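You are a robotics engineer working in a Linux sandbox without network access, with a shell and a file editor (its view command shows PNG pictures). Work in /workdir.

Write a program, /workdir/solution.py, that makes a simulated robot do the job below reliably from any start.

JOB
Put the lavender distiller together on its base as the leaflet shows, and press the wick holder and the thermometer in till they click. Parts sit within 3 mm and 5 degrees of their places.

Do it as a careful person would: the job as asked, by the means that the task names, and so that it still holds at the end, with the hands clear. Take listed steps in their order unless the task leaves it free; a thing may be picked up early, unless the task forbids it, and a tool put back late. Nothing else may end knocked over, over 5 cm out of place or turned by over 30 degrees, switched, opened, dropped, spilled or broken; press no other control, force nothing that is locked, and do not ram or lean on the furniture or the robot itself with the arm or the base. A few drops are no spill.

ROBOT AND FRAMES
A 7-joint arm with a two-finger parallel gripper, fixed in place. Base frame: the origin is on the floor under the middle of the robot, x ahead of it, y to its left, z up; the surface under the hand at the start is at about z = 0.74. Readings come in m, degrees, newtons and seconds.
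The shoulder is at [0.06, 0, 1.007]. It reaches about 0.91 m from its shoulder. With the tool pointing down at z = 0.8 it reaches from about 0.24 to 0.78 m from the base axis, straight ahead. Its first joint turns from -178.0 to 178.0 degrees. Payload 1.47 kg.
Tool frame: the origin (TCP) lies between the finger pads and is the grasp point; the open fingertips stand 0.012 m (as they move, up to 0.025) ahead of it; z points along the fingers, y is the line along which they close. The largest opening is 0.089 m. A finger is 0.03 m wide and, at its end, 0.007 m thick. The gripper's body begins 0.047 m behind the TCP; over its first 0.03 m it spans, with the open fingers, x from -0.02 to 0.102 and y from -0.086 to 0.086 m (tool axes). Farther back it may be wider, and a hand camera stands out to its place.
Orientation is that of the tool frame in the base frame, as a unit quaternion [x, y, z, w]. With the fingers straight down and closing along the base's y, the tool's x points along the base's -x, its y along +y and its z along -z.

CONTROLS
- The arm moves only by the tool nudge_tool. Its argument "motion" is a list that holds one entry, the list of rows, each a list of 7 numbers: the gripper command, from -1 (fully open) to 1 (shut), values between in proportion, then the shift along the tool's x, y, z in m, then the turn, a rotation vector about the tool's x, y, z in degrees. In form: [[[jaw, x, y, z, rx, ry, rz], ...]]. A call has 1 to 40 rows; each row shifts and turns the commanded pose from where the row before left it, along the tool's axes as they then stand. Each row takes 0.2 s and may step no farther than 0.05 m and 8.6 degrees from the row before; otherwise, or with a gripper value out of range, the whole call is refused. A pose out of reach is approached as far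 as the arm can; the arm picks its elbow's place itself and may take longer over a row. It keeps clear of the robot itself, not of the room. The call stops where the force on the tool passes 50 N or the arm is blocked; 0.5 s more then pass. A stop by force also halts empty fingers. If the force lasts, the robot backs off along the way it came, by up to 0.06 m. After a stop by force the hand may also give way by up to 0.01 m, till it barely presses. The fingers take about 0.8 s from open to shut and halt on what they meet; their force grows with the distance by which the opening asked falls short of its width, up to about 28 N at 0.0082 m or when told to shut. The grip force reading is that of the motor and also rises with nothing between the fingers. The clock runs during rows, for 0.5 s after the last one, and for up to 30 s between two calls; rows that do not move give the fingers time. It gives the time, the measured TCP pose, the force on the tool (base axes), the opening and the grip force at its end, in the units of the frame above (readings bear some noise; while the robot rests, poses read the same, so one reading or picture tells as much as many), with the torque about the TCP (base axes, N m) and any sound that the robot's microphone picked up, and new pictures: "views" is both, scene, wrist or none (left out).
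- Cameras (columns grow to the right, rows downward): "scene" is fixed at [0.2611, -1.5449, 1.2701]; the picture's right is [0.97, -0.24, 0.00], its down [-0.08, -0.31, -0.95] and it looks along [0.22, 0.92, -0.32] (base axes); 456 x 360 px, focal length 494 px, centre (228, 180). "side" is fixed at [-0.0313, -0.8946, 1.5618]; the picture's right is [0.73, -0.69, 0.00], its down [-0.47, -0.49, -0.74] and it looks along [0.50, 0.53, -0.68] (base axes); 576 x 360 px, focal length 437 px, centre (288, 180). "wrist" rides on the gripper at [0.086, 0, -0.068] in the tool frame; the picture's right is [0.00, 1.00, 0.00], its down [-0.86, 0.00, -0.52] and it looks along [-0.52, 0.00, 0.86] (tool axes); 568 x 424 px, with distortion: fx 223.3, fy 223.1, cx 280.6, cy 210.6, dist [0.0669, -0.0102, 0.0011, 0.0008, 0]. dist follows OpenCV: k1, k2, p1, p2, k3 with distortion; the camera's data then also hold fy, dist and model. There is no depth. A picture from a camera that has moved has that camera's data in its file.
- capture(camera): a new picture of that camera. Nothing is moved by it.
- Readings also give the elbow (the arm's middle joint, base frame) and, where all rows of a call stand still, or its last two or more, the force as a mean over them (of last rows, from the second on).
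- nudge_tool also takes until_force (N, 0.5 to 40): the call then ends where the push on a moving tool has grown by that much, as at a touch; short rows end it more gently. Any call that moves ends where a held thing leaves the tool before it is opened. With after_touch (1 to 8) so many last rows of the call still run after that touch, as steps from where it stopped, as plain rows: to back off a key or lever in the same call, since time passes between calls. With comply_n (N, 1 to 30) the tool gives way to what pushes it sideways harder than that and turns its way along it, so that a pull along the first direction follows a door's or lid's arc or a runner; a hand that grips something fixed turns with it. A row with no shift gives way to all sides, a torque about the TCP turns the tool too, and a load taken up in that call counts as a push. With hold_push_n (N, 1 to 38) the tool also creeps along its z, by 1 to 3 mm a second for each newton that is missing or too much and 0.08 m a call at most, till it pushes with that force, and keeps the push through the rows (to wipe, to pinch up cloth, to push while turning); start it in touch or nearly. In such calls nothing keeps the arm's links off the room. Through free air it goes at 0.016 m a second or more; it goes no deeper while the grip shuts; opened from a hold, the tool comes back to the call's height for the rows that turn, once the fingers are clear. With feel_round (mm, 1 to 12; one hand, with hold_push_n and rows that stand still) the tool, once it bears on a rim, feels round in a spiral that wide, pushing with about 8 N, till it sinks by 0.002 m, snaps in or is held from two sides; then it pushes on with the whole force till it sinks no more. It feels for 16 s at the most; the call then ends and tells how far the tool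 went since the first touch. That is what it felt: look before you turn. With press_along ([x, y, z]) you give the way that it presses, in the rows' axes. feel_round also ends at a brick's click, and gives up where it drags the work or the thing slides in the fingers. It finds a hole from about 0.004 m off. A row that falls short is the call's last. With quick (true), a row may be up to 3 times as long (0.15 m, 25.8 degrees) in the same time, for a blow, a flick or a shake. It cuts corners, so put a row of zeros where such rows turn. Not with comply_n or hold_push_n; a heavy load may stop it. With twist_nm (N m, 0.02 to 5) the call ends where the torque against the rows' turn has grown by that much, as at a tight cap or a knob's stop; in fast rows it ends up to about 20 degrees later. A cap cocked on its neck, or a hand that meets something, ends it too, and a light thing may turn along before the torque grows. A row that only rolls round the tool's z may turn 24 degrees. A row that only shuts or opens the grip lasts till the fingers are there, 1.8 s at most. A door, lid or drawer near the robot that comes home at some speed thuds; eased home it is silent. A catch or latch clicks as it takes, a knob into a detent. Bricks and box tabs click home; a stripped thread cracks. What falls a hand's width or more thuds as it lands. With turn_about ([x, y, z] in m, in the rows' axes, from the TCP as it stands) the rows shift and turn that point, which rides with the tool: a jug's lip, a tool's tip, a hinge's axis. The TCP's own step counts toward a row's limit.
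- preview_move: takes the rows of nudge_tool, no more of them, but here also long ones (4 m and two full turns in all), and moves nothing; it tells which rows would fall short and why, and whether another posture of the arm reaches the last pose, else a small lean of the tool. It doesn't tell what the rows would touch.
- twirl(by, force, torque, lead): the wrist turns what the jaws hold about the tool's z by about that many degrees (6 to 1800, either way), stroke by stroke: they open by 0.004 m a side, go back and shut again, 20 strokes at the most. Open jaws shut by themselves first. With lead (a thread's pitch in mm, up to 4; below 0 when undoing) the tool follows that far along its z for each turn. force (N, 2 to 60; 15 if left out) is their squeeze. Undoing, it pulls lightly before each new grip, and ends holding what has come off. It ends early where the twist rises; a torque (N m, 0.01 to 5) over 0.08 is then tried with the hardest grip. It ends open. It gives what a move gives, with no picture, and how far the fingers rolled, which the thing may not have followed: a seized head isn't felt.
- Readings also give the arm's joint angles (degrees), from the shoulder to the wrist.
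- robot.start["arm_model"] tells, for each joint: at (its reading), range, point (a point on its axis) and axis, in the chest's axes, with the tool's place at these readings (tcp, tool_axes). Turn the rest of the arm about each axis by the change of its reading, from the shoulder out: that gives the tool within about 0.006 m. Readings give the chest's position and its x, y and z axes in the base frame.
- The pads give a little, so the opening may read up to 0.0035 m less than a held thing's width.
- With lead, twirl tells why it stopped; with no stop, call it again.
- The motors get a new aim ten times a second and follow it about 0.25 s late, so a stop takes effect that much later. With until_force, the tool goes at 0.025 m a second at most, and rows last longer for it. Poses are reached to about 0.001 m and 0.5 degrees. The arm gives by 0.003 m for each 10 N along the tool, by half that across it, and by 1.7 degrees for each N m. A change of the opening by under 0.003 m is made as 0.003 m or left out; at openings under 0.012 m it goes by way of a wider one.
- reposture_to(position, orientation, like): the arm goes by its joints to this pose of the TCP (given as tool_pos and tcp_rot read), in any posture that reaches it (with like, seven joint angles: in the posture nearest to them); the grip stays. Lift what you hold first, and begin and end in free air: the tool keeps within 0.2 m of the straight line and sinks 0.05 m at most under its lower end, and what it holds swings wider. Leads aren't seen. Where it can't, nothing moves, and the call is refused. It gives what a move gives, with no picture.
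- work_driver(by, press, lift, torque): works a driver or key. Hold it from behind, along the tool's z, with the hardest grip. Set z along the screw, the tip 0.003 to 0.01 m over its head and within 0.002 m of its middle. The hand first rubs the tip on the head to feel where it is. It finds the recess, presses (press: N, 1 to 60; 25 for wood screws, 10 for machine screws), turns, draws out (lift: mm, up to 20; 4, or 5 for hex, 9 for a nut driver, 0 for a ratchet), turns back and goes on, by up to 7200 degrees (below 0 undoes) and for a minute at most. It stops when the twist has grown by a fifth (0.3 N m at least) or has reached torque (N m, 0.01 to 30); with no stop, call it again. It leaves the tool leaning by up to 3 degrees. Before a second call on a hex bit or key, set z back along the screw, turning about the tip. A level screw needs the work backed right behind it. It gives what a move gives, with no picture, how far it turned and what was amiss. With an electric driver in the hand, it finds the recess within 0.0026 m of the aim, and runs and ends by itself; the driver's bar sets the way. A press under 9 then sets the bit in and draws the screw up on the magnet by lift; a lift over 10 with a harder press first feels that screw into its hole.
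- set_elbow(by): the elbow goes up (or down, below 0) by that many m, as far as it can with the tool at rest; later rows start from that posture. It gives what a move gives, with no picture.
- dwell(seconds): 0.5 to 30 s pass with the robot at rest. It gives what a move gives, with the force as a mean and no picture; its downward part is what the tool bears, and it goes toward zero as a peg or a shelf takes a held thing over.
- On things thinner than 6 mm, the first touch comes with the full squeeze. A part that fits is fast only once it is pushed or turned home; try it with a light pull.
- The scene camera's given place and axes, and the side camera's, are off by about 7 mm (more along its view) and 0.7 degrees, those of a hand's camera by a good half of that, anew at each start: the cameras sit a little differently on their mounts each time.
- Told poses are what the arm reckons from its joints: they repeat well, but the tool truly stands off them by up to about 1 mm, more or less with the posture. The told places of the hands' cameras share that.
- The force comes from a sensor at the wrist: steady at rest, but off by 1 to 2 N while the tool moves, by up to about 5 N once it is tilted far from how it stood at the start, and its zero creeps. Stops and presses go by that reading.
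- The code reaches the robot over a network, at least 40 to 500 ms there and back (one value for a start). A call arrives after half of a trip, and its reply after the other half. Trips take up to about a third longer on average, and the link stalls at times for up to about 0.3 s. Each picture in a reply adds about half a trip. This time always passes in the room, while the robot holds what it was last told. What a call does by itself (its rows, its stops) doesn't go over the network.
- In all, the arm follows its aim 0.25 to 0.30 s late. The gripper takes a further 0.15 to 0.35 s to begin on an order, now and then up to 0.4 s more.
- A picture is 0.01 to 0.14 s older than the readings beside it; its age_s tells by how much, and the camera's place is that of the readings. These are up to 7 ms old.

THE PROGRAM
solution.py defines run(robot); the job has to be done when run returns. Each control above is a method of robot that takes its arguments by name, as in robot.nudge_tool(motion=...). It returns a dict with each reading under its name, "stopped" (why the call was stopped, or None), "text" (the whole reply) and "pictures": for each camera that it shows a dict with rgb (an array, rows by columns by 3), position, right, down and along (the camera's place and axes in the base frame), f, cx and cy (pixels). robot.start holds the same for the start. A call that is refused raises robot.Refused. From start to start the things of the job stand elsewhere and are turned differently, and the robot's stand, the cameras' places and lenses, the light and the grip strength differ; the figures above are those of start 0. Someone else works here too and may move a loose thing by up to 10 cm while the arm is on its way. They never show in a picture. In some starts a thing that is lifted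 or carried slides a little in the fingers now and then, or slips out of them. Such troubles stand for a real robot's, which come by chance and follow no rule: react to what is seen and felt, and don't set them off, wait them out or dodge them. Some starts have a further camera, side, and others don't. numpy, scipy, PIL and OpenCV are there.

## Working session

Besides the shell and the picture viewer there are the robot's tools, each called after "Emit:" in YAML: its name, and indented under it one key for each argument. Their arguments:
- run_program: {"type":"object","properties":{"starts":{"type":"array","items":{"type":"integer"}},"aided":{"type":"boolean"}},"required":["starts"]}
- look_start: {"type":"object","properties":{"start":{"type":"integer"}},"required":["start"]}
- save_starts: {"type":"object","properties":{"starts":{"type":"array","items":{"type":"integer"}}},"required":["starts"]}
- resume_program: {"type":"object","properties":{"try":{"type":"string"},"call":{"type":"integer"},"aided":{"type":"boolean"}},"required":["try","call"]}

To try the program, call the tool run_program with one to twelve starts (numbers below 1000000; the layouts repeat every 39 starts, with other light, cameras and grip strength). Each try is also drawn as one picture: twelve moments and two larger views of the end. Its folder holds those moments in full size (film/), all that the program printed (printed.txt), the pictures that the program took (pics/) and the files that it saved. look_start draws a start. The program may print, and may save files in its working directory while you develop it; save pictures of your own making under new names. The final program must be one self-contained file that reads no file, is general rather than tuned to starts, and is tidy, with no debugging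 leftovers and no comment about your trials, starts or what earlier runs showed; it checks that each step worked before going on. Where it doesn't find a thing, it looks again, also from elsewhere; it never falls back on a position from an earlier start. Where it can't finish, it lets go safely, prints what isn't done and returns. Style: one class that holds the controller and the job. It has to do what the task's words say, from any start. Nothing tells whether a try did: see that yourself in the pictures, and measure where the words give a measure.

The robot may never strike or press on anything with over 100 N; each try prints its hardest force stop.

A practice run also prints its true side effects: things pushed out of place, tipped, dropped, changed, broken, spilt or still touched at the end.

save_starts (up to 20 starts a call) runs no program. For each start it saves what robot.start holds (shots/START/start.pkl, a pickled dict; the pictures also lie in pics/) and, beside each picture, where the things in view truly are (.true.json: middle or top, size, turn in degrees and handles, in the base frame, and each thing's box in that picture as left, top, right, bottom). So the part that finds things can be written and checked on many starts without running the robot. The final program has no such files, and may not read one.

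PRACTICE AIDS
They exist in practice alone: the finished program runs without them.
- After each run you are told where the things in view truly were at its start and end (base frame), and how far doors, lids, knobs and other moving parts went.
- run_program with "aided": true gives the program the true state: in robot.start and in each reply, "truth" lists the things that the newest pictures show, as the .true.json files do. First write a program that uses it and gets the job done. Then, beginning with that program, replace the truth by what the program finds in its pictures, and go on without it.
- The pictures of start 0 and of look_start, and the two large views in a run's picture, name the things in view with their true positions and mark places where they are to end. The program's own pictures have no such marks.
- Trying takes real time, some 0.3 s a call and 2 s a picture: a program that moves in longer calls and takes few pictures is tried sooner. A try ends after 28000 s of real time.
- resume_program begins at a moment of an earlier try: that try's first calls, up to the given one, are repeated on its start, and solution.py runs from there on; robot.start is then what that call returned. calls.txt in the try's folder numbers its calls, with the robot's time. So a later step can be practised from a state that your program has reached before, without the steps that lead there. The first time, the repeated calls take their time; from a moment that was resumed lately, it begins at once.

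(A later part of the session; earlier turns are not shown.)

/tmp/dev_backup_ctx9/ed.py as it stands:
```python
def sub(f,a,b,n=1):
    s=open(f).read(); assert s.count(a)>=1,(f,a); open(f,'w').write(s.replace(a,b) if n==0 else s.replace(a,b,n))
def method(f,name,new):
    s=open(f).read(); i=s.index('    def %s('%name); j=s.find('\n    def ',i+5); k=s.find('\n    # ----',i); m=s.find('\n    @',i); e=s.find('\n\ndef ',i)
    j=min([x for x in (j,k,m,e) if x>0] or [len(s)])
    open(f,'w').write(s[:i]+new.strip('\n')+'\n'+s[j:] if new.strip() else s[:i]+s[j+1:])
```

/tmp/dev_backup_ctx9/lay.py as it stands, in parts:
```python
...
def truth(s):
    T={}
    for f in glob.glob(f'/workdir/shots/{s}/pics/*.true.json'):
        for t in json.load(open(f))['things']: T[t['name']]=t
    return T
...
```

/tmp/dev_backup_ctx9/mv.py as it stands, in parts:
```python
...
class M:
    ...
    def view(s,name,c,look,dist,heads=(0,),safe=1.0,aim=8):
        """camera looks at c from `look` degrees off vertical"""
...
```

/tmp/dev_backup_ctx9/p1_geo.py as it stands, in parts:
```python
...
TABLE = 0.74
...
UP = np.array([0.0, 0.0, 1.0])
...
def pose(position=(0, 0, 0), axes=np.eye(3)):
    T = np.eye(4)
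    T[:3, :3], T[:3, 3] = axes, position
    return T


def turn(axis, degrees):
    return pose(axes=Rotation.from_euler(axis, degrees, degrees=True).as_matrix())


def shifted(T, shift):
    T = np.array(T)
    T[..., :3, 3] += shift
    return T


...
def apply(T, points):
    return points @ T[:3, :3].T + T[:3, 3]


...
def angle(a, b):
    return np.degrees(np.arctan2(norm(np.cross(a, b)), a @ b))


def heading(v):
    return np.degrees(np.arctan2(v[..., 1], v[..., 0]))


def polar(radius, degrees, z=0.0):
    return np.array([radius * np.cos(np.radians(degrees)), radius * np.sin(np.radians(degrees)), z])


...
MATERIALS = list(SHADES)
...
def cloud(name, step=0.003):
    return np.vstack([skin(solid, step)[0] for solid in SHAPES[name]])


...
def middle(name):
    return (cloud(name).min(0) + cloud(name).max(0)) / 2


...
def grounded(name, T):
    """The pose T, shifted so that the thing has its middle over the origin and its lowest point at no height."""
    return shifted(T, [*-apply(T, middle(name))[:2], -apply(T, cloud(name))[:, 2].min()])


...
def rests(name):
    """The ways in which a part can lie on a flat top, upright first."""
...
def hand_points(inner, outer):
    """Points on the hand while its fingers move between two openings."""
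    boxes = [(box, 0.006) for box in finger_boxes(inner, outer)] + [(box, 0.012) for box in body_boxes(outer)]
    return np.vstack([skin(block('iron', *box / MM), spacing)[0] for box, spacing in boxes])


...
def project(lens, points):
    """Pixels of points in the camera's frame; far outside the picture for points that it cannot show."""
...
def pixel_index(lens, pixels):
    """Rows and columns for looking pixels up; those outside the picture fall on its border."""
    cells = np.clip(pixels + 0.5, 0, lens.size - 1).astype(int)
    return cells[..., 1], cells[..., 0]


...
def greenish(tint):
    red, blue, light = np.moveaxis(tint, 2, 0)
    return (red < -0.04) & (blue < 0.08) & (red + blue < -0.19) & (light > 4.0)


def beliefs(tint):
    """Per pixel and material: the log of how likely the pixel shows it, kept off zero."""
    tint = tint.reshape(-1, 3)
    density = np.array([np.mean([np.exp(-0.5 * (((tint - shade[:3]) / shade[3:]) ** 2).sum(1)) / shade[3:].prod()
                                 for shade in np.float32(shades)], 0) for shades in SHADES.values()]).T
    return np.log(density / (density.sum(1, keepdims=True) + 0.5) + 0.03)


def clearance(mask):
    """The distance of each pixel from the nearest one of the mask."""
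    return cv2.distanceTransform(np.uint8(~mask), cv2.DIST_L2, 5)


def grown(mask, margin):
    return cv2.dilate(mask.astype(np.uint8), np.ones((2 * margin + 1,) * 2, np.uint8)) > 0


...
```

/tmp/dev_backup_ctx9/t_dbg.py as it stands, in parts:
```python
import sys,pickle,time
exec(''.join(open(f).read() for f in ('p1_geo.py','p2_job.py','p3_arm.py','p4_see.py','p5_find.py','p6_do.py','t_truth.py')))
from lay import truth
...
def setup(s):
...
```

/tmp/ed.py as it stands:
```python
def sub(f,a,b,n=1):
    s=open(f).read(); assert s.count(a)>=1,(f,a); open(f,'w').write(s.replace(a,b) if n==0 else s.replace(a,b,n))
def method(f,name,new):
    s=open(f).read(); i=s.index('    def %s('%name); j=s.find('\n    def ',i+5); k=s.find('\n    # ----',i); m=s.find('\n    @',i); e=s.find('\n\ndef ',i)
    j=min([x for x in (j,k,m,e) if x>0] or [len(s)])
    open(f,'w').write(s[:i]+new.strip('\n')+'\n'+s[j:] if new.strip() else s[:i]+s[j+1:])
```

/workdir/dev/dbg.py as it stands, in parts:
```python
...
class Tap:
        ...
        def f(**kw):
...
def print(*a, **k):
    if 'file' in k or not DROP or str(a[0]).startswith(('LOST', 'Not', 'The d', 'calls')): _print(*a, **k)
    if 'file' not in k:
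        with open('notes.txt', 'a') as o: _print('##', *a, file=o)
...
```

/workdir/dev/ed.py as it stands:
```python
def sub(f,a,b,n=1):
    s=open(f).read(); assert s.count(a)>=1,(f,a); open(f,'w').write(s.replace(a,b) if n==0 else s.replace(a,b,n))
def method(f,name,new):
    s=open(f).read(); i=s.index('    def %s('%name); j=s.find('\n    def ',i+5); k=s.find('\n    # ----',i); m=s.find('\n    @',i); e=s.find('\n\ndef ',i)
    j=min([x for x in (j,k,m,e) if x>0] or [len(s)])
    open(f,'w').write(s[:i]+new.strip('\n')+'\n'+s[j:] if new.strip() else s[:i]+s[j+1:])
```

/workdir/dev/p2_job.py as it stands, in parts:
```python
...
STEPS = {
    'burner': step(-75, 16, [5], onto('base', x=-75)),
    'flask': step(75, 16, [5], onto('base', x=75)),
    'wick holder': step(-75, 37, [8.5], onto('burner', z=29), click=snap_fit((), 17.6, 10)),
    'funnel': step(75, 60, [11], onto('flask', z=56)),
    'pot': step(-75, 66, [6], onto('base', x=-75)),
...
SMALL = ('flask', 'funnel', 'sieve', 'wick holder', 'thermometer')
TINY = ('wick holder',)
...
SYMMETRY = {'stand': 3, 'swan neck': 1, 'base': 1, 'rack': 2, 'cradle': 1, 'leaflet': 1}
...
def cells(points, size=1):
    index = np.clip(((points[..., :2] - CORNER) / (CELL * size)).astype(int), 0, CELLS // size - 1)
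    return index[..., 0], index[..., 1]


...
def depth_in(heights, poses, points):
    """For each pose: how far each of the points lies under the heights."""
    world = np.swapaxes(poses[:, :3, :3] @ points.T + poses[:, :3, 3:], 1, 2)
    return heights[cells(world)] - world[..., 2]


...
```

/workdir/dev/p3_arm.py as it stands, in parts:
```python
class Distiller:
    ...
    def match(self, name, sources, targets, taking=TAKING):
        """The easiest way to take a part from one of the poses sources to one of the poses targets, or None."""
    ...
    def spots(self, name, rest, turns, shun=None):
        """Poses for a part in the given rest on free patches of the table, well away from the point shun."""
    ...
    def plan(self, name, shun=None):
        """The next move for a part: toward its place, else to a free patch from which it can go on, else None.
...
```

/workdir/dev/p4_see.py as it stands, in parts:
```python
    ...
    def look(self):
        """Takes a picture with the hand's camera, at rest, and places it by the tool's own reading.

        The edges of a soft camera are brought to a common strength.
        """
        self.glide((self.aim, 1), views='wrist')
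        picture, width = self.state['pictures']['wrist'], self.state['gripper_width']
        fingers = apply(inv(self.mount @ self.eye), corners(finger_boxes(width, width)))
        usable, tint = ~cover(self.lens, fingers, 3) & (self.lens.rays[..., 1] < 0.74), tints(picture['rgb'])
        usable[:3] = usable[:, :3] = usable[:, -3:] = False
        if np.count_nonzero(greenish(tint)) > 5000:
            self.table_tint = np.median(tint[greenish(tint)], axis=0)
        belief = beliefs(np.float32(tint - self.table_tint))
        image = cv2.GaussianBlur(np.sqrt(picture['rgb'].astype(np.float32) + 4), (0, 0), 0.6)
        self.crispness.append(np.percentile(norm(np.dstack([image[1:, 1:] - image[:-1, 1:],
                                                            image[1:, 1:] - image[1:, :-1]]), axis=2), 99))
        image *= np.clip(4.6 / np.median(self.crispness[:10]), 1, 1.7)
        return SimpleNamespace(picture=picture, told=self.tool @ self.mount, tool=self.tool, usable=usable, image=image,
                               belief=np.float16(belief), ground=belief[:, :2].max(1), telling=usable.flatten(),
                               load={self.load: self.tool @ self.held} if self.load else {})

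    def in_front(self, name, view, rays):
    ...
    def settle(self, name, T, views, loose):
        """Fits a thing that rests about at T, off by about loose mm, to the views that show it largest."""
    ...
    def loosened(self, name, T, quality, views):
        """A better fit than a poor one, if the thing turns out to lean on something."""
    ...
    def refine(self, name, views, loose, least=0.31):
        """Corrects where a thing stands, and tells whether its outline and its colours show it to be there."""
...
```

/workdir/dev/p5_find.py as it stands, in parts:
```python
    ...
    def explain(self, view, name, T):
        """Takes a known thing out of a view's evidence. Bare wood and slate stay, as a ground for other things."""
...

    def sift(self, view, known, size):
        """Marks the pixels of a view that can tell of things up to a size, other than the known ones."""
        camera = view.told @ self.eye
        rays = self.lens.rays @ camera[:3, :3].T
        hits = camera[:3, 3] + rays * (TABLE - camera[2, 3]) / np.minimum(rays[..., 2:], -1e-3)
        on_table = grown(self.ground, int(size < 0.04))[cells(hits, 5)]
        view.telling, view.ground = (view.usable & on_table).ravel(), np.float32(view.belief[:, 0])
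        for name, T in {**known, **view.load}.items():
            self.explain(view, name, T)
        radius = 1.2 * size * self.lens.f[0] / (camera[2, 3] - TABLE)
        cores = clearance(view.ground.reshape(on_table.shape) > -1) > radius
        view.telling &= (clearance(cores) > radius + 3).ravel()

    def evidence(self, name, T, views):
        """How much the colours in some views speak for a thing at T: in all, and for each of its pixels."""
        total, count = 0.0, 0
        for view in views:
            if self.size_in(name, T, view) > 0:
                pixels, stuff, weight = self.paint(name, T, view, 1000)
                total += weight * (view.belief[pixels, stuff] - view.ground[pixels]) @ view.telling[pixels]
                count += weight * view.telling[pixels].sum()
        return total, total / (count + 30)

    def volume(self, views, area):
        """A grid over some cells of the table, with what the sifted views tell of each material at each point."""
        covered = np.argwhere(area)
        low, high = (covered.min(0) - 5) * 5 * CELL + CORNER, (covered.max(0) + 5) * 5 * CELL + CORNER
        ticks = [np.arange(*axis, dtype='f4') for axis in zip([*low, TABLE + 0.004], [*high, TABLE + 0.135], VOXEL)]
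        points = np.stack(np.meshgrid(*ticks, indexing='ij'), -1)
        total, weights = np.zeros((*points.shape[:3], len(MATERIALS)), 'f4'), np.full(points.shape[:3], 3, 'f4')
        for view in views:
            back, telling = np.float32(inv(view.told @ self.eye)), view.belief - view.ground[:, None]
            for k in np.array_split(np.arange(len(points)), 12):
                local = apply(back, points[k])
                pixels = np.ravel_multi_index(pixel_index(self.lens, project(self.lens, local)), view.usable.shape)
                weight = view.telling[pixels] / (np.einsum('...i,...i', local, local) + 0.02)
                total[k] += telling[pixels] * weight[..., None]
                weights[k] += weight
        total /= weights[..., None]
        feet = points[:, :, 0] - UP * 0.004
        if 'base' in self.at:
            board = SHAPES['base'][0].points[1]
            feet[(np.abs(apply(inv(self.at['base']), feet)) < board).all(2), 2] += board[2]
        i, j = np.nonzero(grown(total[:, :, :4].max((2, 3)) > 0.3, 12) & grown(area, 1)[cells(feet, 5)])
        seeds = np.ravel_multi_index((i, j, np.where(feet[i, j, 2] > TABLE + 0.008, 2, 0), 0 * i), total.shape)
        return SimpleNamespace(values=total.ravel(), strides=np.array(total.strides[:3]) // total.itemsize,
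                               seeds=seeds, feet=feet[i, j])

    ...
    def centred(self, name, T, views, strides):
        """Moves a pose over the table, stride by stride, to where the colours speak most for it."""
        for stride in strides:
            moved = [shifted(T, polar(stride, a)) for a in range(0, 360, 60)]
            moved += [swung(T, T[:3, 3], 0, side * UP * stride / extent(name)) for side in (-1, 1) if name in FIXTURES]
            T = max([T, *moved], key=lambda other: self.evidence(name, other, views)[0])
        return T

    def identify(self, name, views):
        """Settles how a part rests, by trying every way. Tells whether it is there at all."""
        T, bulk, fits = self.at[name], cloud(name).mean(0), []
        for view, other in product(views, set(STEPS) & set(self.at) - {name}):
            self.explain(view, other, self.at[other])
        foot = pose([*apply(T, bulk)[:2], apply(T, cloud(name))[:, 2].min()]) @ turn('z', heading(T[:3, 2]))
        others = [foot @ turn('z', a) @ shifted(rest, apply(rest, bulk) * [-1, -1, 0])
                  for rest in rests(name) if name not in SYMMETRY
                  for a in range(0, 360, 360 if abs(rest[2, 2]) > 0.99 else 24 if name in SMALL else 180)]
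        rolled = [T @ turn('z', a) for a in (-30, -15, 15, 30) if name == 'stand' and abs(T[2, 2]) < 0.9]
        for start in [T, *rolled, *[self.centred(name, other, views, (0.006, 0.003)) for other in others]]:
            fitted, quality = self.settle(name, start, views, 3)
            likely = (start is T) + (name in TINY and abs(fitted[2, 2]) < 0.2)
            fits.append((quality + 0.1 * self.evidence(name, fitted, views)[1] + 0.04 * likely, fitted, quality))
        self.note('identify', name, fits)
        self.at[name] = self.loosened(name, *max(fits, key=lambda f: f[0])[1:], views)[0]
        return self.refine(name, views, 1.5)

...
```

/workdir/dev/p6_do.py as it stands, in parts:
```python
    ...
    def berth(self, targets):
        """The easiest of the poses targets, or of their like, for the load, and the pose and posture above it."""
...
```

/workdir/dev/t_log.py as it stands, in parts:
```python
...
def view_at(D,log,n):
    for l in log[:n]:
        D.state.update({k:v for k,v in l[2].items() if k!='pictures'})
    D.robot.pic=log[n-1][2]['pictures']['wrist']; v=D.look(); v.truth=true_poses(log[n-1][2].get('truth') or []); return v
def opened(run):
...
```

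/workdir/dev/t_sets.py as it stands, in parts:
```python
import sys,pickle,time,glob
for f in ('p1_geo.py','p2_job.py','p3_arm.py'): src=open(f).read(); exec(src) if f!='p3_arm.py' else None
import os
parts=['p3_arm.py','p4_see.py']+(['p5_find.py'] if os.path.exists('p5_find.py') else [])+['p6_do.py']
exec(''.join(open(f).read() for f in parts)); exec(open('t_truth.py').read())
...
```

```bash
cd /workdir/dev; cat t_id.py; cat t_truth.py; cat t_re.py | head -30; cat t_replay.py | head -60
```

```text
exec(open('t_log.py').read().split("if __name__")[0])
import re
for run in sys.argv[1:]:
    D,log=opened(run); notes,eye,ground=pickle.load(open(f'../runs/{run}/notes.pkl','rb')); D.eye=eye; D.ground=ground
    caps=[k+1 for k,l in enumerate(log) if l[0]=='capture']
    for line in open(f'../runs/{run}/notes.txt'):
        m=re.match(r'(\d+) identify (\D+) \d',line)
        if not m: continue
        n,name=int(m[1]),m[2]
        views=[view_at(D,log,c) for c in [c for c in caps if c<=n][-3:]]
        nxt=[x for x in notes if x[0]>=n and name in x[4]]
        if not nxt: continue
        D.at=dict(nxt[0][4]); T0=D.at[name]; rng=np.random.default_rng(0)
        for k in range(3):
            if k:
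                rest=rests(name)[rng.integers(len(rests(name)))]; b=cloud(name).mean(0)
                D.at[name]=pose([*(apply(T0,b)[:2]+rng.normal(0,.004,2)),apply(T0,cloud(name))[:,2].min()])@turn('z',rng.uniform(0,360) if name in SMALL else heading(T0[:3,2])+180)@shifted(rest,apply(rest,b)*[-1,-1,0])
            def note(w,_,*a):
                if w=='identify':
                    f=sorted(a[0],key=lambda f:-f[0]); o=[g for g in f if angle(g[1][:3,2],f[0][1][:3,2])>20][:1]
                    print(run,n,name,k,[(round(float(g[0]),2),int(heading(g[1][:3,2])),int(angle(g[1][:3,2],UP))) for g in f[:1]+o],end=' ')
            D.note=note; t=time.process_time(); ok=D.identify(name,views); print(ok,(apply(D.at[name],middle(name))*1e3).round(),'%.1fs'%(time.process_time()-t))
import numpy as np
NAMES={'distiller base':'base','spirit burner':'burner','oil flask':'flask','small funnel':'funnel','cooler stand':'stand','copper pot':'pot','sieve plate':'sieve','copper column':'column','lavender basket':'basket','onion helmet':'helmet','cooling bucket':'bucket','copper worm':'worm','bucket lid':'lid','swan neck':'swan neck','wick holder':'wick holder','thermometer':'thermometer'}
def true_poses(things):
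    out={}
    for t in things:
        if t['name'] not in NAMES: continue
        n=NAMES[t['name']]; yaw=t['yaw']; tilt=t['tilt']
        if tilt>20 and n=='wick holder': yaw+=180
        T=turn('z',yaw)@turn('y',tilt)
        mid=np.array([0,0,middle(n)[2]]) if n!='swan neck' else np.array([0,0,.054])
        T[:3,3]=np.array(t['centre'])-T[:3,:3]@mid
        if tilt==0 and abs(t['foot_top_z'][0]-T[2,3])<.002: T[2,3]=t['foot_top_z'][0]
        out[n]=T
    return out
def with_fixtures(out):
    if 'thermometer' in out: out['rack']=raised(out['thermometer'],-.010)@pose((-.0828,0,0))
    if 'swan neck' in out: out['cradle']=raised(out['swan neck'],-.006)
    return out
exec(open('t_log.py').read().split("if __name__")[0])
# RUN name n_slip : replay the local search after a slip
run,name,n0=sys.argv[1],sys.argv[2],int(sys.argv[3])
D,log=opened(run); notes,eye,ground=pickle.load(open(f'../runs/{run}/notes.pkl','rb')); D.eye=eye; D.ground=ground
D.at=dict([n for n in notes if n[0]<=n0][-1][4]); D.at.pop(name,None); D.examined=set(STEPS)
for o in STEPS:
    if o in D.at and D.in_place(o): D.done[o]=None
ns=[n for n in range(n0+1,len(log)) if log[n-1][0]=='capture'][:3]; views=[view_at(D,log,n) for n in ns]
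tr={}
for l in log[:ns[-1]+2]: tr.update(true_poses(l[2].get('truth') or []))
tr=tr[name]
def note(what,nm,*a):
    if what in('guess','found') and nm==name: print(what,'tilt %d'%angle(a[0][:3,2],UP),(apply(a[0],middle(nm))-apply(tr,middle(nm)))*1e3,'total %d e %.1f q %.2f'%a[1:4])
D.note=note; around=np.zeros_like(D.ground); around[cells(np.array(log[n0-1][2]['tool_pos']),5)]=True
t=time.time(); D.search_all(views,D.ground&(clearance(around)<25),.28); print('true tilt %d'%angle(tr[:3,2],UP),'%.0fs'%(time.time()-t))
if name in D.at:
    print(D.identify(name,views),D.settle(name,D.at[name],views,1.5)[1]); ims=[]; T=D.at[name]
    for v in views:
        p,_=D.visible_outline(name,T,v); px=project(D.lens,apply(inv(v.told@D.eye)@T,p))
        c=project(D.lens,apply(inv(v.told@D.eye)@T,middle(name))).astype(int); R=70; x0,y0=np.clip(c-R,0,D.lens.size-2*R)
        im=cv2.resize(v.picture['rgb'][y0:y0+2*R,x0:x0+2*R,::-1],(300,300),interpolation=cv2.INTER_CUBIC)
        for u in (px-[x0,y0]+.5)*150/R: cv2.circle(im,tuple(u.astype(int)),1,(0,0,255),-1)
        ims.append(im)
    cv2.imwrite(f'/tmp/re_{run}.png',np.hstack(ims))
    for k in range(5):
        t=time.process_time()
        try: part,m=D.next_move(name)
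        except Trouble as e: print(e,time.process_time()-t); break
        print('way out',D.way_out(part,apply(m.source@m.hold,hand_points(m.grasp.width,m.grasp.width))))
        D.load=part; D.held=inv(m.hold); D.grasp=m.grasp; D.state['joint angles']=m.posture; D.at.pop(part); D.done.pop(part,None); D.update_maps()
# t_replay.py RUN : re-runs the survey on the logged replies (same calls assumed)
exec(open('t_log.py').read().split("if __name__")[0])
import resource
class Replay:
    class Refused(Exception): pass
    def __init__(s,st,log): s.start=st; s.log=log; s.n=0
    def __getattr__(s,name):
        def f(**kw):
            l=s.log[s.n]; s.n+=1; assert l[0]==('capture' if 'views' in kw else name),(s.n,l[0],name)
            if isinstance(l[2],str): raise s.Refused(l[2])
            return l[2]
        return f
def surveyed(run,note=lambda *a:None):
    st,log=pickle.load(open(f'../runs/{run}/log.pkl','rb')); tr={}
    log=log[:70]
    for l in log[:50]:
        if not isinstance(l[2],str): tr.update(true_poses(l[2].get('truth') or [])) if l[0]=='capture' else 0
    D=Distiller(Replay(st,log)); D.note=note; D.survey(); return D,tr
if 't_replay' in sys.argv[0]:
    for run in sys.argv[1:]:
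        t=time.process_time(); D,tr=surveyed(run)
        print(run,'cpu %.0f'%(time.process_time()-t),'MB',resource.getrusage(0).ru_maxrss//1024,'missing',[n for n in STEPS if n not in D.at],
              [(n,((apply(D.at[n],middle(n))-apply(tr[n],middle(n)))*1e3).round().tolist()) for n in STEPS if n in D.at and n in tr and norm(apply(D.at[n],middle(n))-apply(tr[n],middle(n)))>.005],flush=True)
```

```bash
cd /workdir/dev; export OMP_NUM_THREADS=1; cat > e5.py <<'E'
exec(open('ed.py').read())
sub('p1_geo.py','''def beliefs(tint):''','''def green_span(lens, tint):
    """Mask of the pixels that the green in a picture spans, with straight borders."""
    green = lens.rays[cv2.morphologyEx(np.uint8(greenish(tint)), cv2.MORPH_OPEN, np.ones((5, 5))) > 0]
    span = np.full(tint.shape[:2], len(green) > 0)
    for border in ConvexHull(green[:, :2]).equations if len(green) else ():
        span &= lens.rays @ border < 0
    return span


def beliefs(tint):''')
sub('p4_see.py',"""                               load={self.load: self.tool @ self.held} if self.load else {})
""","""                               span=green_span(self.lens, tint),
                               load={self.load: self.tool @ self.held} if self.load else {})
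""")
sub('p5_find.py','''    def sift(self, view, known, size):
        """Marks the pixels of a view that can tell of things up to a size, other than the known ones."""
        camera = view.told @ self.eye
        rays = self.lens.rays @ camera[:3, :3].T
        hits = camera[:3, 3] + rays * (TABLE - camera[2, 3]) / np.minimum(rays[..., 2:], -1e-3)
        on_table = grown(self.ground, int(size < 0.04))[cells(hits, 5)]
        view.telling, view.ground = (view.usable & on_table).ravel(), np.float32(view.belief[:, 0])
        for name, T in {**known, **view.load}.items():
            self.explain(view, name, T)
        radius = 1.2 * size * self.lens.f[0] / (camera[2, 3] - TABLE)
        cores = clearance(view.ground.reshape(on_table.shape) > -1) > radius
''','''    def on_table(self, view):
        """The pixels of a view that have the table behind them. The floor would pass for the pale parts."""
        camera = view.told @ self.eye
        rays = self.lens.rays @ camera[:3, :3].T
        hits = cells(camera[:3, 3] + rays * (TABLE - camera[2, 3]) / np.minimum(rays[..., 2:], -1e-3), 5)
        return (~grown(~self.ground, 2)[hits] | grown(self.ground, 2)[hits] & view.span).ravel()

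    def sift(self, view, known, size):
        """Marks the pixels of a view that can tell of things up to a size, other than the known ones."""
        view.telling, view.ground = view.usable.ravel() & self.on_table(view), np.float32(view.belief[:, 0])
        for name, T in {**known, **view.load}.items():
            self.explain(view, name, T)
        radius = 1.2 * size * self.lens.f[0] / (view.told[2, 3] - TABLE)
        cores = clearance(view.ground.reshape(view.usable.shape) > -1) > radius
''')
sub('p5_find.py','''        for view, other in product(views, set(STEPS) & set(self.at) - {name}):
            self.explain(view, other, self.at[other])
''','''        for view in views:
            view.telling &= self.on_table(view)
            for other in set(STEPS) & set(self.at) - {name}:
                self.explain(view, other, self.at[other])
''')
E
python3 e5.py
cat > t_id2.py <<'E'
exec(open('t_log.py').read().split("if __name__")[0])
import re
OLD=os.environ.get('OLD')
for run in sys.argv[1:]:
    D,log=opened(run); notes,eye,ground=pickle.load(open(f'../runs/{run}/notes.pkl','rb')); D.eye=eye; D.ground=ground
    if OLD: D.on_table=lambda v:v.usable.flatten()
    caps=[k+1 for k,l in enumerate(log) if l[0]=='capture']
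    for line in open(f'../runs/{run}/notes.txt'):
        m=re.match(r'(\d+) identify (wick holder) \d',line)
        if not m: continue
        n,name=int(m[1]),m[2]
        cs=[c for c in caps if c<=n][-3:]
        if cs[-1]-cs[-2]==2 and log[n-2][0]=='nudge_tool': cs=cs[1:]
        views=[view_at(D,log,c) for c in cs]
        tr=[v.truth[name] for v in views if name in v.truth]
        nxt=[x for x in notes if x[0]>=n and name in x[4]]
        if not nxt or not tr: continue
        tr=tr[-1]; D.at=dict(nxt[0][4]); rng=np.random.default_rng(0); out=[]
        for k in range(3):
            rest=rests(name)[rng.integers(len(rests(name)))]; b=cloud(name).mean(0)
            D.at[name]=pose([*(apply(tr,b)[:2]+rng.normal(0,.003,2)),TABLE])@turn('z',rng.uniform(0,360))@shifted(rest,apply(rest,b)*[-1,-1,0])
            best=[]
            def note(w,_,*a):
                if w=='identify': best.append(max(a[0],key=lambda f:f[0]))
            D.note=note; ok=D.identify(name,views); T=D.at[name]
            out.append('%.2f h%4d t%3d err %4.1f %s'%(best[0][0],heading(T[:3,2]),angle(T[:3,2],UP),norm(apply(T,middle(name))-apply(tr,middle(name)))*1e3,'' if ok else 'NO'))
        print(run,n,len(views),'true t%3d'%angle(tr[:3,2],UP),' | '.join(out),flush=True)
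E
(OLD=1 python3 t_id2.py 029_start188 029_start193 029_start187 > /tmp/a.txt &  python3 t_id2.py 029_start188 029_start193 029_start187 > /tmp/b.txt; wait); cat /tmp/a.txt; echo; cat /tmp/b.txt
```

```text
029_start188 108 3 true t 89 0.65 h-162 t 90 err  8.1  | 0.63 h-161 t 91 err  8.0  | 0.65 h-161 t 90 err  8.1 
029_start188 114 2 true t 89 0.70 h 179 t 94 err  7.3  | 0.71 h   4 t 85 err  1.7  | 0.65 h  35 t 88 err  0.5 
029_start188 125 3 true t 89 0.52 h 143 t 89 err  6.8  | 0.51 h 143 t 89 err  7.0  | 0.48 h -83 t 88 err 13.7 
029_start188 130 2 true t 89 0.50 h 168 t 90 err 10.1 NO | 0.51 h-121 t138 err  2.0  | 0.47 h -31 t 91 err  8.4 NO
029_start188 136 2 true t 89 0.51 h 160 t 90 err 10.8  | 0.52 h-126 t139 err  2.2  | 0.47 h 178 t 89 err 11.7 
029_start188 152 3 true t 89 0.59 h 169 t 89 err  9.6  | 0.59 h 166 t 89 err  9.9  | 0.58 h-177 t 91 err  7.9 
029_start188 158 2 true t 89 0.53 h 168 t 88 err 10.0 NO | 0.53 h 167 t 88 err 10.1 NO | 0.48 h  53 t 62 err 11.3 
029_start188 164 2 true t 89 0.51 h -60 t 87 err 11.5  | 0.52 h 118 t 91 err 10.4 NO | 0.48 h -37 t 89 err 11.5 
029_start188 177 2 true t 89 0.51 h  88 t 87 err  1.2  | 0.47 h 123 t 61 err  3.5  | 0.46 h  95 t 88 err  1.9 
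029_start188 184 2 true t 89 0.75 h  93 t 89 err  1.0  | 0.76 h  93 t 89 err  1.0  | 0.74 h  93 t 89 err  1.0 
029_start188 200 2 true t  0 0.52 h -23 t 63 err  8.4  | 0.54 h -31 t 63 err  8.6  | 0.50 h -21 t 62 err  8.2 
029_start188 205 2 true t  0 0.68 h  47 t  0 err  0.8  | 0.66 h  39 t  0 err  0.7  | 0.67 h  35 t  0 err  0.8 
029_start193 82 3 true t 89 0.78 h-166 t 86 err  0.6  | 0.80 h-166 t 88 err  0.7  | 0.79 h-166 t 87 err  0.6 
029_start193 87 2 true t 89 0.63 h   5 t 90 err  2.8  | 0.57 h  26 t 90 err  3.4  | 0.54 h  20 t134 err  7.9 
029_start193 101 2 true t 89 0.72 h -47 t 89 err  0.7  | 0.72 h -47 t 89 err  0.7  | 0.64 h -47 t 89 err  0.7 
029_start193 108 2 true t 89 0.77 h -50 t 90 err  1.8  | 0.77 h -49 t 90 err  2.0  | 0.76 h -48 t 90 err  1.9 
029_start193 124 2 true t  0 0.65 h 166 t  0 err  0.9  | 0.65 h 171 t  0 err  1.0  | 0.48 h 123 t 62 err  7.2 
029_start193 129 2 true t  0 0.73 h  94 t  0 err  1.1  | 0.72 h  69 t  0 err  1.2  | 0.73 h  80 t  0 err  1.1 
029_start193 148 3 true t 58 0.67 h -74 t 60 err  1.5  | 0.67 h -73 t 59 err  1.5  | 0.62 h -67 t 59 err  1.9 
029_start193 155 2 true t 58 0.70 h -72 t 59 err  2.0  | 0.71 h -72 t 59 err  2.0  | 0.70 h -72 t 59 err  2.0 
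029_start187 117 3 true t 89 0.83 h 157 t 88 err  0.2  | 0.84 h 157 t 89 err  0.2  | 0.82 h 157 t 88 err  0.2 
029_start187 122 2 true t 89 0.54 h -17 t 89 err 11.3  | 0.56 h -22 t 91 err 11.7  | 0.55 h -16 t 88 err 11.0 
029_start187 136 2 true t 89 0.66 h-166 t 84 err  2.2  | 0.72 h-170 t 88 err  2.0  | 0.70 h-169 t 88 err  2.1 
029_start187 143 2 true t 89 0.74 h-172 t 90 err  2.2  | 0.74 h-173 t 90 err  2.4  | 0.74 h-172 t 90 err  2.3 
029_start187 158 2 true t  0 0.51 h -24 t 63 err  7.8  | 0.50 h -35 t 62 err  7.7  | 0.61 h -18 t  0 err  0.9 
029_start187 163 2 true t  0 0.85 h -54 t  0 err  0.8  | 0.84 h-104 t  0 err  0.8  | 0.86 h -76 t  0 err  0.9 

029_start188 108 3 true t 89 0.62 h -24 t 91 err  7.1  | 0.60 h -13 t 90 err  4.9  | 0.62 h  -6 t 91 err  4.6 
029_start188 114 2 true t 89 0.70 h 179 t 94 err  7.3  | 0.71 h   4 t 85 err  1.7  | 0.65 h  35 t 88 err  0.5 
029_start188 125 3 true t 89 0.53 h 143 t 89 err  6.8  | 0.52 h   0 t 87 err  5.0  | 0.49 h-179 t 91 err 11.6 
029_start188 130 2 true t 89 0.50 h 168 t 90 err 10.1 NO | 0.51 h-121 t138 err  2.0  | 0.49 h -41 t 86 err 12.4 
029_start188 136 2 true t 89 0.53 h  55 t 58 err  3.1  | 0.49 h-126 t139 err  2.2  | 0.49 h  56 t 59 err  3.5 
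029_start188 152 3 true t 89 0.69 h  32 t 89 err  1.9  | 0.69 h  32 t 89 err  1.9  | 0.69 h  32 t 89 err  1.9 
029_start188 158 2 true t 89 0.52 h 168 t 88 err 10.0 NO | 0.48 h 150 t 89 err 11.0 NO | 0.49 h-133 t 90 err  5.8 
029_start188 164 2 true t 89 0.60 h  33 t 88 err  1.5  | 0.45 h  76 t 88 err  1.1  | 0.46 h  82 t 91 err  1.8 
029_start188 177 2 true t 89 0.51 h  88 t 87 err  1.2  | 0.47 h 123 t 61 err  3.5  | 0.46 h  95 t 88 err  1.9 
029_start188 184 2 true t 89 0.75 h  93 t 89 err  1.0  | 0.76 h  93 t 89 err  1.0  | 0.74 h  93 t 89 err  1.0 
029_start188 200 2 true t  0 0.52 h -23 t 63 err  8.4  | 0.54 h -31 t 63 err  8.6  | 0.50 h -21 t 62 err  8.2 
029_start188 205 2 true t  0 0.68 h  47 t  0 err  0.8  | 0.66 h  39 t  0 err  0.7  | 0.67 h  35 t  0 err  0.8 
029_start193 82 3 true t 89 0.78 h-166 t 86 err  0.6  | 0.80 h-166 t 88 err  0.7  | 0.79 h-166 t 87 err  0.6 
029_start193 87 2 true t 89 0.62 h   5 t 90 err  2.8  | 0.59 h  22 t 56 err  2.3  | 0.60 h   5 t 90 err  3.0 
029_start193 101 2 true t 89 0.72 h -47 t 89 err  0.7  | 0.72 h -47 t 89 err  0.7  | 0.64 h -47 t 89 err  0.7 
029_start193 108 2 true t 89 0.77 h -50 t 90 err  1.8  | 0.77 h -49 t 90 err  2.0  | 0.76 h -48 t 90 err  1.9 
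029_start193 124 2 true t  0 0.65 h 166 t  0 err  0.9  | 0.65 h 171 t  0 err  1.0  | 0.48 h 123 t 62 err  7.2 
029_start193 129 2 true t  0 0.73 h  94 t  0 err  1.1  | 0.72 h  69 t  0 err  1.2  | 0.73 h  80 t  0 err  1.1 
029_start193 148 3 true t 58 0.67 h -74 t 60 err  1.5  | 0.67 h -73 t 59 err  1.5  | 0.62 h -67 t 59 err  1.9 
029_start193 155 2 true t 58 0.70 h -72 t 59 err  2.0  | 0.71 h -72 t 59 err  2.0  | 0.70 h -72 t 59 err  2.0 
029_start187 117 3 true t 89 0.83 h 157 t 88 err  0.2  | 0.84 h 157 t 89 err  0.2  | 0.83 h 157 t 89 err  0.2 
029_start187 122 2 true t 89 0.54 h 160 t 90 err  8.1  | 0.54 h -22 t 91 err 11.7  | 0.54 h -16 t 88 err 11.0 
029_start187 136 2 true t 89 0.66 h-166 t 84 err  2.2  | 0.72 h-170 t 88 err  2.0  | 0.70 h-169 t 88 err  2.1 
029_start187 143 2 true t 89 0.74 h-172 t 90 err  2.2  | 0.74 h-173 t 90 err  2.4  | 0.74 h-172 t 90 err  2.3 
029_start187 158 2 true t  0 0.51 h -24 t 63 err  7.8  | 0.50 h -35 t 62 err  7.7  | 0.61 h -18 t  0 err  0.9 
029_start187 163 2 true t  0 0.85 h -54 t  0 err  0.8  | 0.84 h-104 t  0 err  0.8  | 0.86 h -76 t  0 err  0.9 
```

```bash
cd /workdir/dev; export OMP_NUM_THREADS=1; cat > e5.py <<'E'
exec(open('ed.py').read())
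method('p5_find.py','identify','''
    def identify(self, name, views):
        """Settles how a part rests, by trying every way. Tells whether it is there at all."""
        T, bulk = self.at[name], cloud(name).mean(0)
        for view in views:
            view.telling &= self.on_table(view)
            view.usable &= ~(grown(view.span, 2) & grown(~view.span, 2))
            for other in set(STEPS) & set(self.at) - {name}:
                self.explain(view, other, self.at[other])

        def judged(start):
            fitted, quality = self.settle(name, start, views, 3)
            likely = (start is T) + (name in TINY and abs(fitted[2, 2]) < 0.2)
            return quality + 0.1 * self.evidence(name, fitted, views)[1] + 0.04 * likely, fitted, quality

        foot = pose([*apply(T, bulk)[:2], apply(T, cloud(name))[:, 2].min()]) @ turn('z', heading(T[:3, 2]))
        others = [foot @ turn('z', a) @ shifted(rest, apply(rest, bulk) * [-1, -1, 0])
                  for rest in rests(name) if name not in SYMMETRY
                  for a in range(0, 360, 360 if abs(rest[2, 2]) > 0.99 else 24 if name in SMALL else 180)]
        starts = [T @ turn('z', a) for a in (-30, -15, 15, 30) if name == 'stand' and abs(T[2, 2]) < 0.9]
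        starts += [self.centred(name, other, views, (0.006, 0.003)) for other in others]
        if name in TINY:
            starts += others + [shifted(others[0], polar(r, a)) for r in (0.004, 0.008) for a in range(0, 360, 60)]
        fits = sorted(map(judged, [T, *starts]), key=lambda f: -f[0])
        for _, fitted, _ in fits[:4] if name in TINY else ():
            fits += [judged(shifted(fitted, polar(0.004, a))) for a in range(0, 360, 60)]
        self.note('identify', name, fits)
        self.at[name] = self.loosened(name, *max(fits, key=lambda f: f[0])[1:], views)[0]
        return self.refine(name, views, 1.5)
''')
E
python3 e5.py; time (python3 t_id2.py 029_start188  > /tmp/a.txt &  python3 t_id2.py  029_start193 029_start187 > /tmp/b.txt; wait); cat /tmp/a.txt; echo; cat /tmp/b.txt
```

```text
029_start188 108 3 true t 89 0.66 h  35 t 89 err  1.2  | 0.66 h  35 t 89 err  1.3  | 0.63 h  -8 t 90 err  4.5 
029_start188 114 2 true t 89 0.70 h 179 t 94 err  7.3  | 0.73 h   4 t 85 err  1.7  | 0.71 h   4 t 84 err  1.7 
029_start188 125 3 true t 89 0.56 h  31 t 89 err  3.0  | 0.56 h   0 t 85 err  5.5  | 0.55 h 178 t 93 err  2.3 
029_start188 130 2 true t 89 0.70 h  35 t 88 err  1.4  | 0.69 h  34 t 90 err  1.5  | 0.70 h  35 t 89 err  1.2 
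029_start188 136 2 true t 89 0.64 h  35 t 87 err  1.7  | 0.64 h  35 t 88 err  1.7  | 0.64 h  35 t 87 err  1.6 
029_start188 152 3 true t 89 0.68 h  33 t 89 err  1.8  | 0.66 h  33 t 89 err  1.8  | 0.67 h  33 t 89 err  1.8 
029_start188 158 2 true t 89 0.70 h  35 t 89 err  1.3  | 0.70 h  35 t 89 err  1.3  | 0.70 h  36 t 89 err  1.2 
029_start188 164 2 true t 89 0.61 h  33 t 87 err  1.7  | 0.60 h  33 t 88 err  1.5  | 0.61 h  33 t 87 err  1.7 
029_start188 177 2 true t 89 0.51 h  88 t 87 err  1.2  | 0.50 h  77 t 88 err  2.8  | 0.47 h  73 t 90 err  3.7 
029_start188 184 2 true t 89 0.75 h  93 t 89 err  1.0  | 0.76 h  93 t 89 err  1.0  | 0.74 h  93 t 89 err  1.0 
029_start188 200 2 true t  0 0.64 h -42 t  0 err  1.2  | 0.64 h -41 t  0 err  1.1  | 0.63 h -45 t  0 err  1.2 
029_start188 205 2 true t  0 0.68 h  47 t  0 err  0.8  | 0.67 h  38 t  0 err  0.8  | 0.68 h  36 t  0 err  0.8 

029_start193 82 3 true t 89 0.82 h-166 t 89 err  0.8  | 0.82 h-166 t 88 err  0.8  | 0.81 h-166 t 87 err  0.7 
029_start193 87 2 true t 89 0.71 h-167 t 88 err  0.7  | 0.70 h-167 t 87 err  0.6  | 0.58 h   7 t 90 err  2.9 
029_start193 101 2 true t 89 0.72 h -47 t 89 err  0.7  | 0.72 h -47 t 89 err  0.7  | 0.64 h -47 t 89 err  0.7 
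029_start193 108 2 true t 89 0.77 h -50 t 90 err  1.8  | 0.77 h -49 t 90 err  2.0  | 0.76 h -48 t 90 err  1.9 
029_start193 124 2 true t  0 0.66 h-179 t  0 err  0.9  | 0.65 h 171 t  0 err  1.0  | 0.66 h 172 t  0 err  0.9 
029_start193 129 2 true t  0 0.73 h  94 t  0 err  1.1  | 0.74 h  74 t  0 err  1.2  | 0.74 h  90 t  0 err  1.1 
029_start193 148 3 true t 58 0.67 h -74 t 60 err  1.5  | 0.67 h -73 t 59 err  1.5  | 0.62 h -67 t 59 err  1.9 
029_start193 155 2 true t 58 0.70 h -72 t 59 err  2.0  | 0.71 h -72 t 59 err  2.0  | 0.70 h -72 t 59 err  2.0 
029_start187 117 3 true t 89 0.83 h 157 t 88 err  0.2  | 0.84 h 157 t 89 err  0.2  | 0.83 h 157 t 88 err  0.2 
029_start187 122 2 true t 89 0.74 h 157 t 89 err  0.9  | 0.70 h 157 t 90 err  1.0  | 0.74 h 157 t 89 err  1.0 
029_start187 136 2 true t 89 0.66 h-166 t 84 err  2.2  | 0.72 h-170 t 88 err  2.0  | 0.70 h-169 t 88 err  2.1 
029_start187 143 2 true t 89 0.74 h-172 t 90 err  2.2  | 0.74 h-173 t 90 err  2.4  | 0.74 h-172 t 90 err  2.3 
029_start187 158 2 true t  0 0.63 h   6 t  0 err  1.0  | 0.62 h  -8 t  0 err  0.9  | 0.62 h -10 t  0 err  0.9 
029_start187 163 2 true t  0 0.86 h -58 t  0 err  0.8  | 0.85 h-112 t  0 err  0.8  | 0.86 h -76 t  0 err  0.9 
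real	3m29.284s
user	6m12.030s
sys	0m4.225s
```

```bash
cd /workdir/dev; export OMP_NUM_THREADS=1; cat t_dbg.py | head -30; cat > t_mem2.py <<'E'
exec(open('t_dbg.py').read())
import resource
D=setup(22); n='worm'
print(len(hand_points(.02,.026)), len(cloud(n,.008)), resource.getrusage(0).ru_maxrss//1024)
t=time.time(); m=D.plan('wick holder'); print(time.time()-t, resource.getrusage(0).ru_maxrss//1024)
m=D.plan(n); D.load=n; D.held=D.taken=inv(m.hold); D.grasp=m.grasp; D.origin=D.at.pop(n); D.state['joint angles']=m.posture
t=time.time(); g=D.berth(D.spots(n,grounded(n,turn('y',20)),12)); print(time.time()-t, resource.getrusage(0).ru_maxrss//1024)
E
python3 t_mem2.py
cat > e5.py <<'E'
exec(open('ed.py').read())
sub('p2_job.py','''    world = np.swapaxes(poses[:, :3, :3] @ points.T + poses[:, :3, 3:], 1, 2)
    return heights[cells(world)] - world[..., 2]
''','''    depths = np.empty((len(poses), len(points)), 'f4')
    for k in range(0, len(poses), 32):
        world = np.swapaxes(poses[k:k + 32, :3, :3] @ points.T + poses[k:k + 32, :3, 3:], 1, 2)
        depths[k:k + 32] = heights[cells(world)] - world[..., 2]
    return depths
''')
E
python3 e5.py; python3 t_mem2.py; free -m
```

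```text
import sys,pickle,time
exec(''.join(open(f).read() for f in ('p1_geo.py','p2_job.py','p3_arm.py','p4_see.py','p5_find.py','p6_do.py','t_truth.py')))
from lay import truth
WORM={1:(43,),22:(5,),35:(10,)}
def setup(s):
    d=pickle.load(open(f'../shots/{s}/start.pkl','rb')); D=Distiller(SimpleNamespace(start=d))
    th=truth(s); D.at=with_fixtures(true_poses(th.values()))
    if s in WORM:
        T=turn('z',WORM[s][0])@turn('y',90); T[:3,3]=np.array(th['copper worm']['centre'])-T[:3,:3]@[0,0,.0575]; D.at['worm']=T
    if s==38:
        T=turn('z',45)@turn('y',63); T[:3,3]=np.array(th['small funnel']['centre'])-T[:3,:3]@[0,0,.0156]; D.at['funnel']=T
    R=D.at['rack']@turn('z',90); D.at['leaflet']=R@pose((.42,-.25,0))
    if min(norm(apply(D.at['leaflet'],cloud('leaflet',.02))[:,:2]-T[:2,3],axis=1).min() for n,T in D.at.items() if n!='leaflet')<.09: D.at['leaflet']=R@pose((.5,-.25,0))
    pts=apply(R,np.array([[-.1,.74,0],[-.1,-.56,0],[.62,.74,0],[.62,-.56,0]])); i,j=cells(pts,5)
    g=np.zeros(D.ground.shape,np.uint8); cv2.fillConvexPoly(g,cv2.convexHull(np.column_stack([j,i]).astype(np.int32)),1); D.ground=g>0
    return D
2158 1559 117
0.8258123397827148 136
0.2541465759277344 254
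2158 1559 117
0.8001513481140137 136
0.15077948570251465 143
               total        used        free      shared  buff/cache   available
Mem:            3984         361        3263          13         600        3623
Swap:              0           0           0
```

```bash
cd /workdir/dev; export OMP_NUM_THREADS=1; cat > e5.py <<'E'
exec(open('ed.py').read())
s=open('p5_find.py').read()
i=s.index("        points = np.stack(np.meshgrid(*ticks"); j=s.index("        if 'base' in self.at:\n            board")
s=s[:i]+'''        total = np.empty((*map(len, ticks), len(MATERIALS)), 'f2')
        for k in range(0, len(total), 8):
            points, sums, weights = np.stack(np.meshgrid(ticks[0][k:k + 8], *ticks[1:], indexing='ij'), -1), 0, 3
            for view in views:
                local = apply(np.float32(inv(view.told @ self.eye)), points)
                pixels = np.ravel_multi_index(pixel_index(self.lens, project(self.lens, local)), view.usable.shape)
                weight = (view.telling[pixels] / (np.einsum('...i,...i', local, local) + 0.02))[..., None]
                sums, weights = sums + (view.belief[pixels] - view.ground[pixels, None]) * weight, weights + weight
            total[k:k + 8] = sums / weights
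        feet = np.stack(np.meshgrid(*ticks[:2], [TABLE], indexing='ij'), -1)[:, :, 0]
'''+s[j:]
open('p5_find.py','w').write(s)
E
time python3 t_mem3.py 029_start187 | tail -1; python3 e5.py; time python3 t_mem3.py 029_start187; python3 t_replay.py 029_start187
```

```text
end (249, 412)
imports (88, 88) 99434 22692 10901 1 0 39370 0

log (106, 106)
init (133, 137)
sweep (227, 262) 10
volume (258, 262) 
align (239, 262) 
volume (258, 262) 
volume (259, 292) 
volume (260, 292) 
volume (260, 292) 
volume (260, 292) 
search_all (260, 292) 
align (301, 300) 
calibrate (253, 300) 
volume (355, 355) 
search_all (368, 368) 
end (317, 368)
029_start187 cpu 79 MB 383 missing [] []
real	1m8.814s
user	1m7.031s
sys	0m0.693s

real	1m8.802s
user	1m8.002s
sys	0m0.348s
```

```bash
cd /workdir/runs/029_start178; ls pics | grep png | tail -8; grep -n "worm" notes.txt | cut -c1-200 | head -20; cd /workdir/runs; grep -h "load worm\|swung worm\|sink worm\|plan worm" 029_start40/notes.txt 027_start35/notes.txt | cut -c1-200; python3 - <<'E'
import cv2,numpy as np,glob
fs=sorted(glob.glob('/workdir/runs/029_start178/pics/*wrist.png'))[-4:]
ims=[cv2.resize(cv2.imread(f)[110:370,150:410],(450,450),interpolation=cv2.INTER_CUBIC) for f in fs]
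cv2.imwrite('/tmp/o.png',np.hstack(ims))
E
```

```text
368_wrist.png
371_wrist.png
377_wrist.png
379_wrist.png
383_wrist.png
387_wrist.png
391_wrist.png
407_wrist.png
14:35 refine worm moved [-0.5 -1.  -0.4] [-16.5  -2.6   1.3] q 0.69 e 2.9 vs truth [-0.4  0.3 -0.5]
24:35 plan worm False cost 0.8 lean 4 [ -7.  -7.   0. 136.  -6.  50. -11.]
25:40 refine worm moved [ 0.1 -0.6 -0.3] [-17.4  -2.4   0.1] q 0.66 e 2.7 vs truth [-0.3 -0.4 -0.9]
26:42 refine worm moved [-0.1  0.2  0.4] [ 3.6  0.5 -0.1] q 0.63 e 3.0 vs truth [-0.4 -0.2 -0.5]
27:44 width worm 53.6 of 54.2
28:46 load worm moved [-0.   0.1  0.1] q 0.61 alt [ 0.2  0.2 -0.6] [ 0.1  0.4 -0.1] q 0.64  vs truth [-0.6  0.3  0.6] tilt 90.1/90.0
29:49 load worm moved [0.  0.1 0.2] q 0.64 alt [ 0.3  0.1 -0.7] [ 0.   0.3 -0. ] q 0.63  vs truth [-0.1 -0.2  0.2] tilt 90.2/90.0
30:51 sink worm [ 0.1  0.1 -0.4] [-0.3, -0.8, 0.3] [0.1, 0.0, 0.01]
31:56 refine worm moved [-3.1 -0.7 -0.5] [-2.5 16.9 -0.3] q 0.57 e 2.9 vs truth [1.3 0.2 0.5]
167:326 identify worm 1.02 tilt 90 off 90; 0.75 tilt 89 off 90; 0.34 tilt 0 off 89;
168:326 refine worm moved [-0.  -0.  -0.5] [ 0.4 -2.2 -0. ] q 0.70 e 2.7 vs truth [ 0.6  0.8 -0.6]
169:326 plan worm True cost 0.8 lean 42 [ 65.  42.   0.  70. -24. 103. -30.]
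170:331 refine worm moved [ 0.3 -0.3 -0.8] [-4.5 39.4  0.3] q 0.66 e 3.0 vs truth [ 0.8  0.5 -0.3]
171:333 refine worm moved [-0.1  0.3  0.5] [-0.  -0.9 -0.1] q 0.65 e 2.4 vs truth [0.8 0.8 0.1]
172:335 width worm 20.8 of 20.6
173:337 load worm moved [-0.1  0.4 -0.3] q 0.48 alt [-5.9  0.  -7.3] [ 0.1 -4.6  0. ] q 0.55  vs truth [-1.1  1.2 -1.8] tilt 89.5/87.0
174:337 swung worm [  2.5   3.  -22.2] [12.   1.7  1.8] q 0.48 -> 0.54
175:341 load worm moved [ 0.4  0.1 -0.3] q 0.42 alt [-5.2 -0.6 -4.2] [ 0.2 -3.8  0.2] q 0.56 SLID vs truth [-3.3  0.4 -5.2] tilt 0.3/8.0
177:343 sink worm [-0.2 -0.5 16.5] [0.2, -0.3, 1.7] [0.14, 0.19, 0.02]
178:345 load worm moved [ 0.  -0.4 -0.1] q 0.41 alt [ 1.1 -0.6 -0.9] [ 0.2 -0.2  0.2] q 0.45  vs truth [-4.8  0.6 -4.1] tilt 0.3/9.0
35 plan worm False cost 0.8 lean 7 [ 56.   8.   0. 119.  -9.  54.  17.]
47 load worm moved [-0.  -0.3 -0.8] q 0.61 alt [ 0.1  0.2 -1.9] [ 0.  -1.  -0.1] q 0.65  vs truth [-0.2  0.4  0. ] tilt 89.9/90.0
50 load worm moved [-0.1  0.  -0.2] q 0.60 alt [ 0.1  0.2 -1.1] [ 0.  -0.3 -0.2] q 0.62  vs truth [0.2 0.4 0.6] tilt 89.1/89.0
52 sink worm [ 0.1  0.  -0.6] [0.5, 1.0, -0.1] [-0.16, 0.09, -0.02]
296 plan worm True cost 0.8 lean 34 [77. 48.  0. 60. 31. 88. 56.]
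305 load worm moved [-0.2  0.  -0.4] q 0.66 alt [-0.2 -0.1 -0.4] [ 0.  -0.1  0. ] q 0.61  vs truth [ 0.6 -0.1 -0.2] tilt 89.8/90.0
310 load worm moved [-0.  -0.2 -0.7] q 0.66 alt [ 0.4 -0.2 -1.2] [ 0.1 -0.4  0.1] q 0.67  vs truth [ 0.7  0.2 -0.6] tilt 0.7/0.0
312 sink worm [ 0.1 -0.4  1. ] [0.2, 1.5, 0.7] [-0.13, 0.03, -0.17]
35 plan worm False cost 1.4 lean 17 [ 22.   7.   0. 119.  21.  56. -15.]
46 load worm moved [ 0.1 -0.3 -0.2] q 0.66 alt [ 0.3 -0.2 -0.6] [-0.   0.4  0.3] q 0.72  vs truth [-0.9  0.3 -0.1] tilt 90.3/90.0
49 load worm moved [ 0.2  0.1 -0. ] q 0.72 alt [ 0.2  0.1 -0.3] [-0.   0.5 -0.1] q 0.74  vs truth [-0.3 -0.3 -0.3] tilt 89.4/90.0
51 sink worm [0.6 1.  0.2] [-0.1, -0.2, 0.3] [0.06, -0.05, 0.01]
299 plan worm True cost 0.8 lean 42 [101.  39.   0.  79. -42.  79. 121.]
309 load worm moved [-0.4  0.9 -0.1] q 0.66 alt [-0.8  1.   0.2] [-0.3 -0.8  0.4] q 0.71  vs truth [-1.1 -0.1  1.1] tilt 90.6/90.0
314 load worm moved [-0.5  0.2  0.3] q 0.71 alt [-0.3  0.2 -0.5] [-0.   0.1  0.1] q 0.65  vs truth [-0.9 -0.   0.6] tilt 0.9/1.0
316 sink worm [ 0.2 -0.   0.1] [-0.7, 0.8, 1.2] [-0.18, -0.07, -0.02]
```

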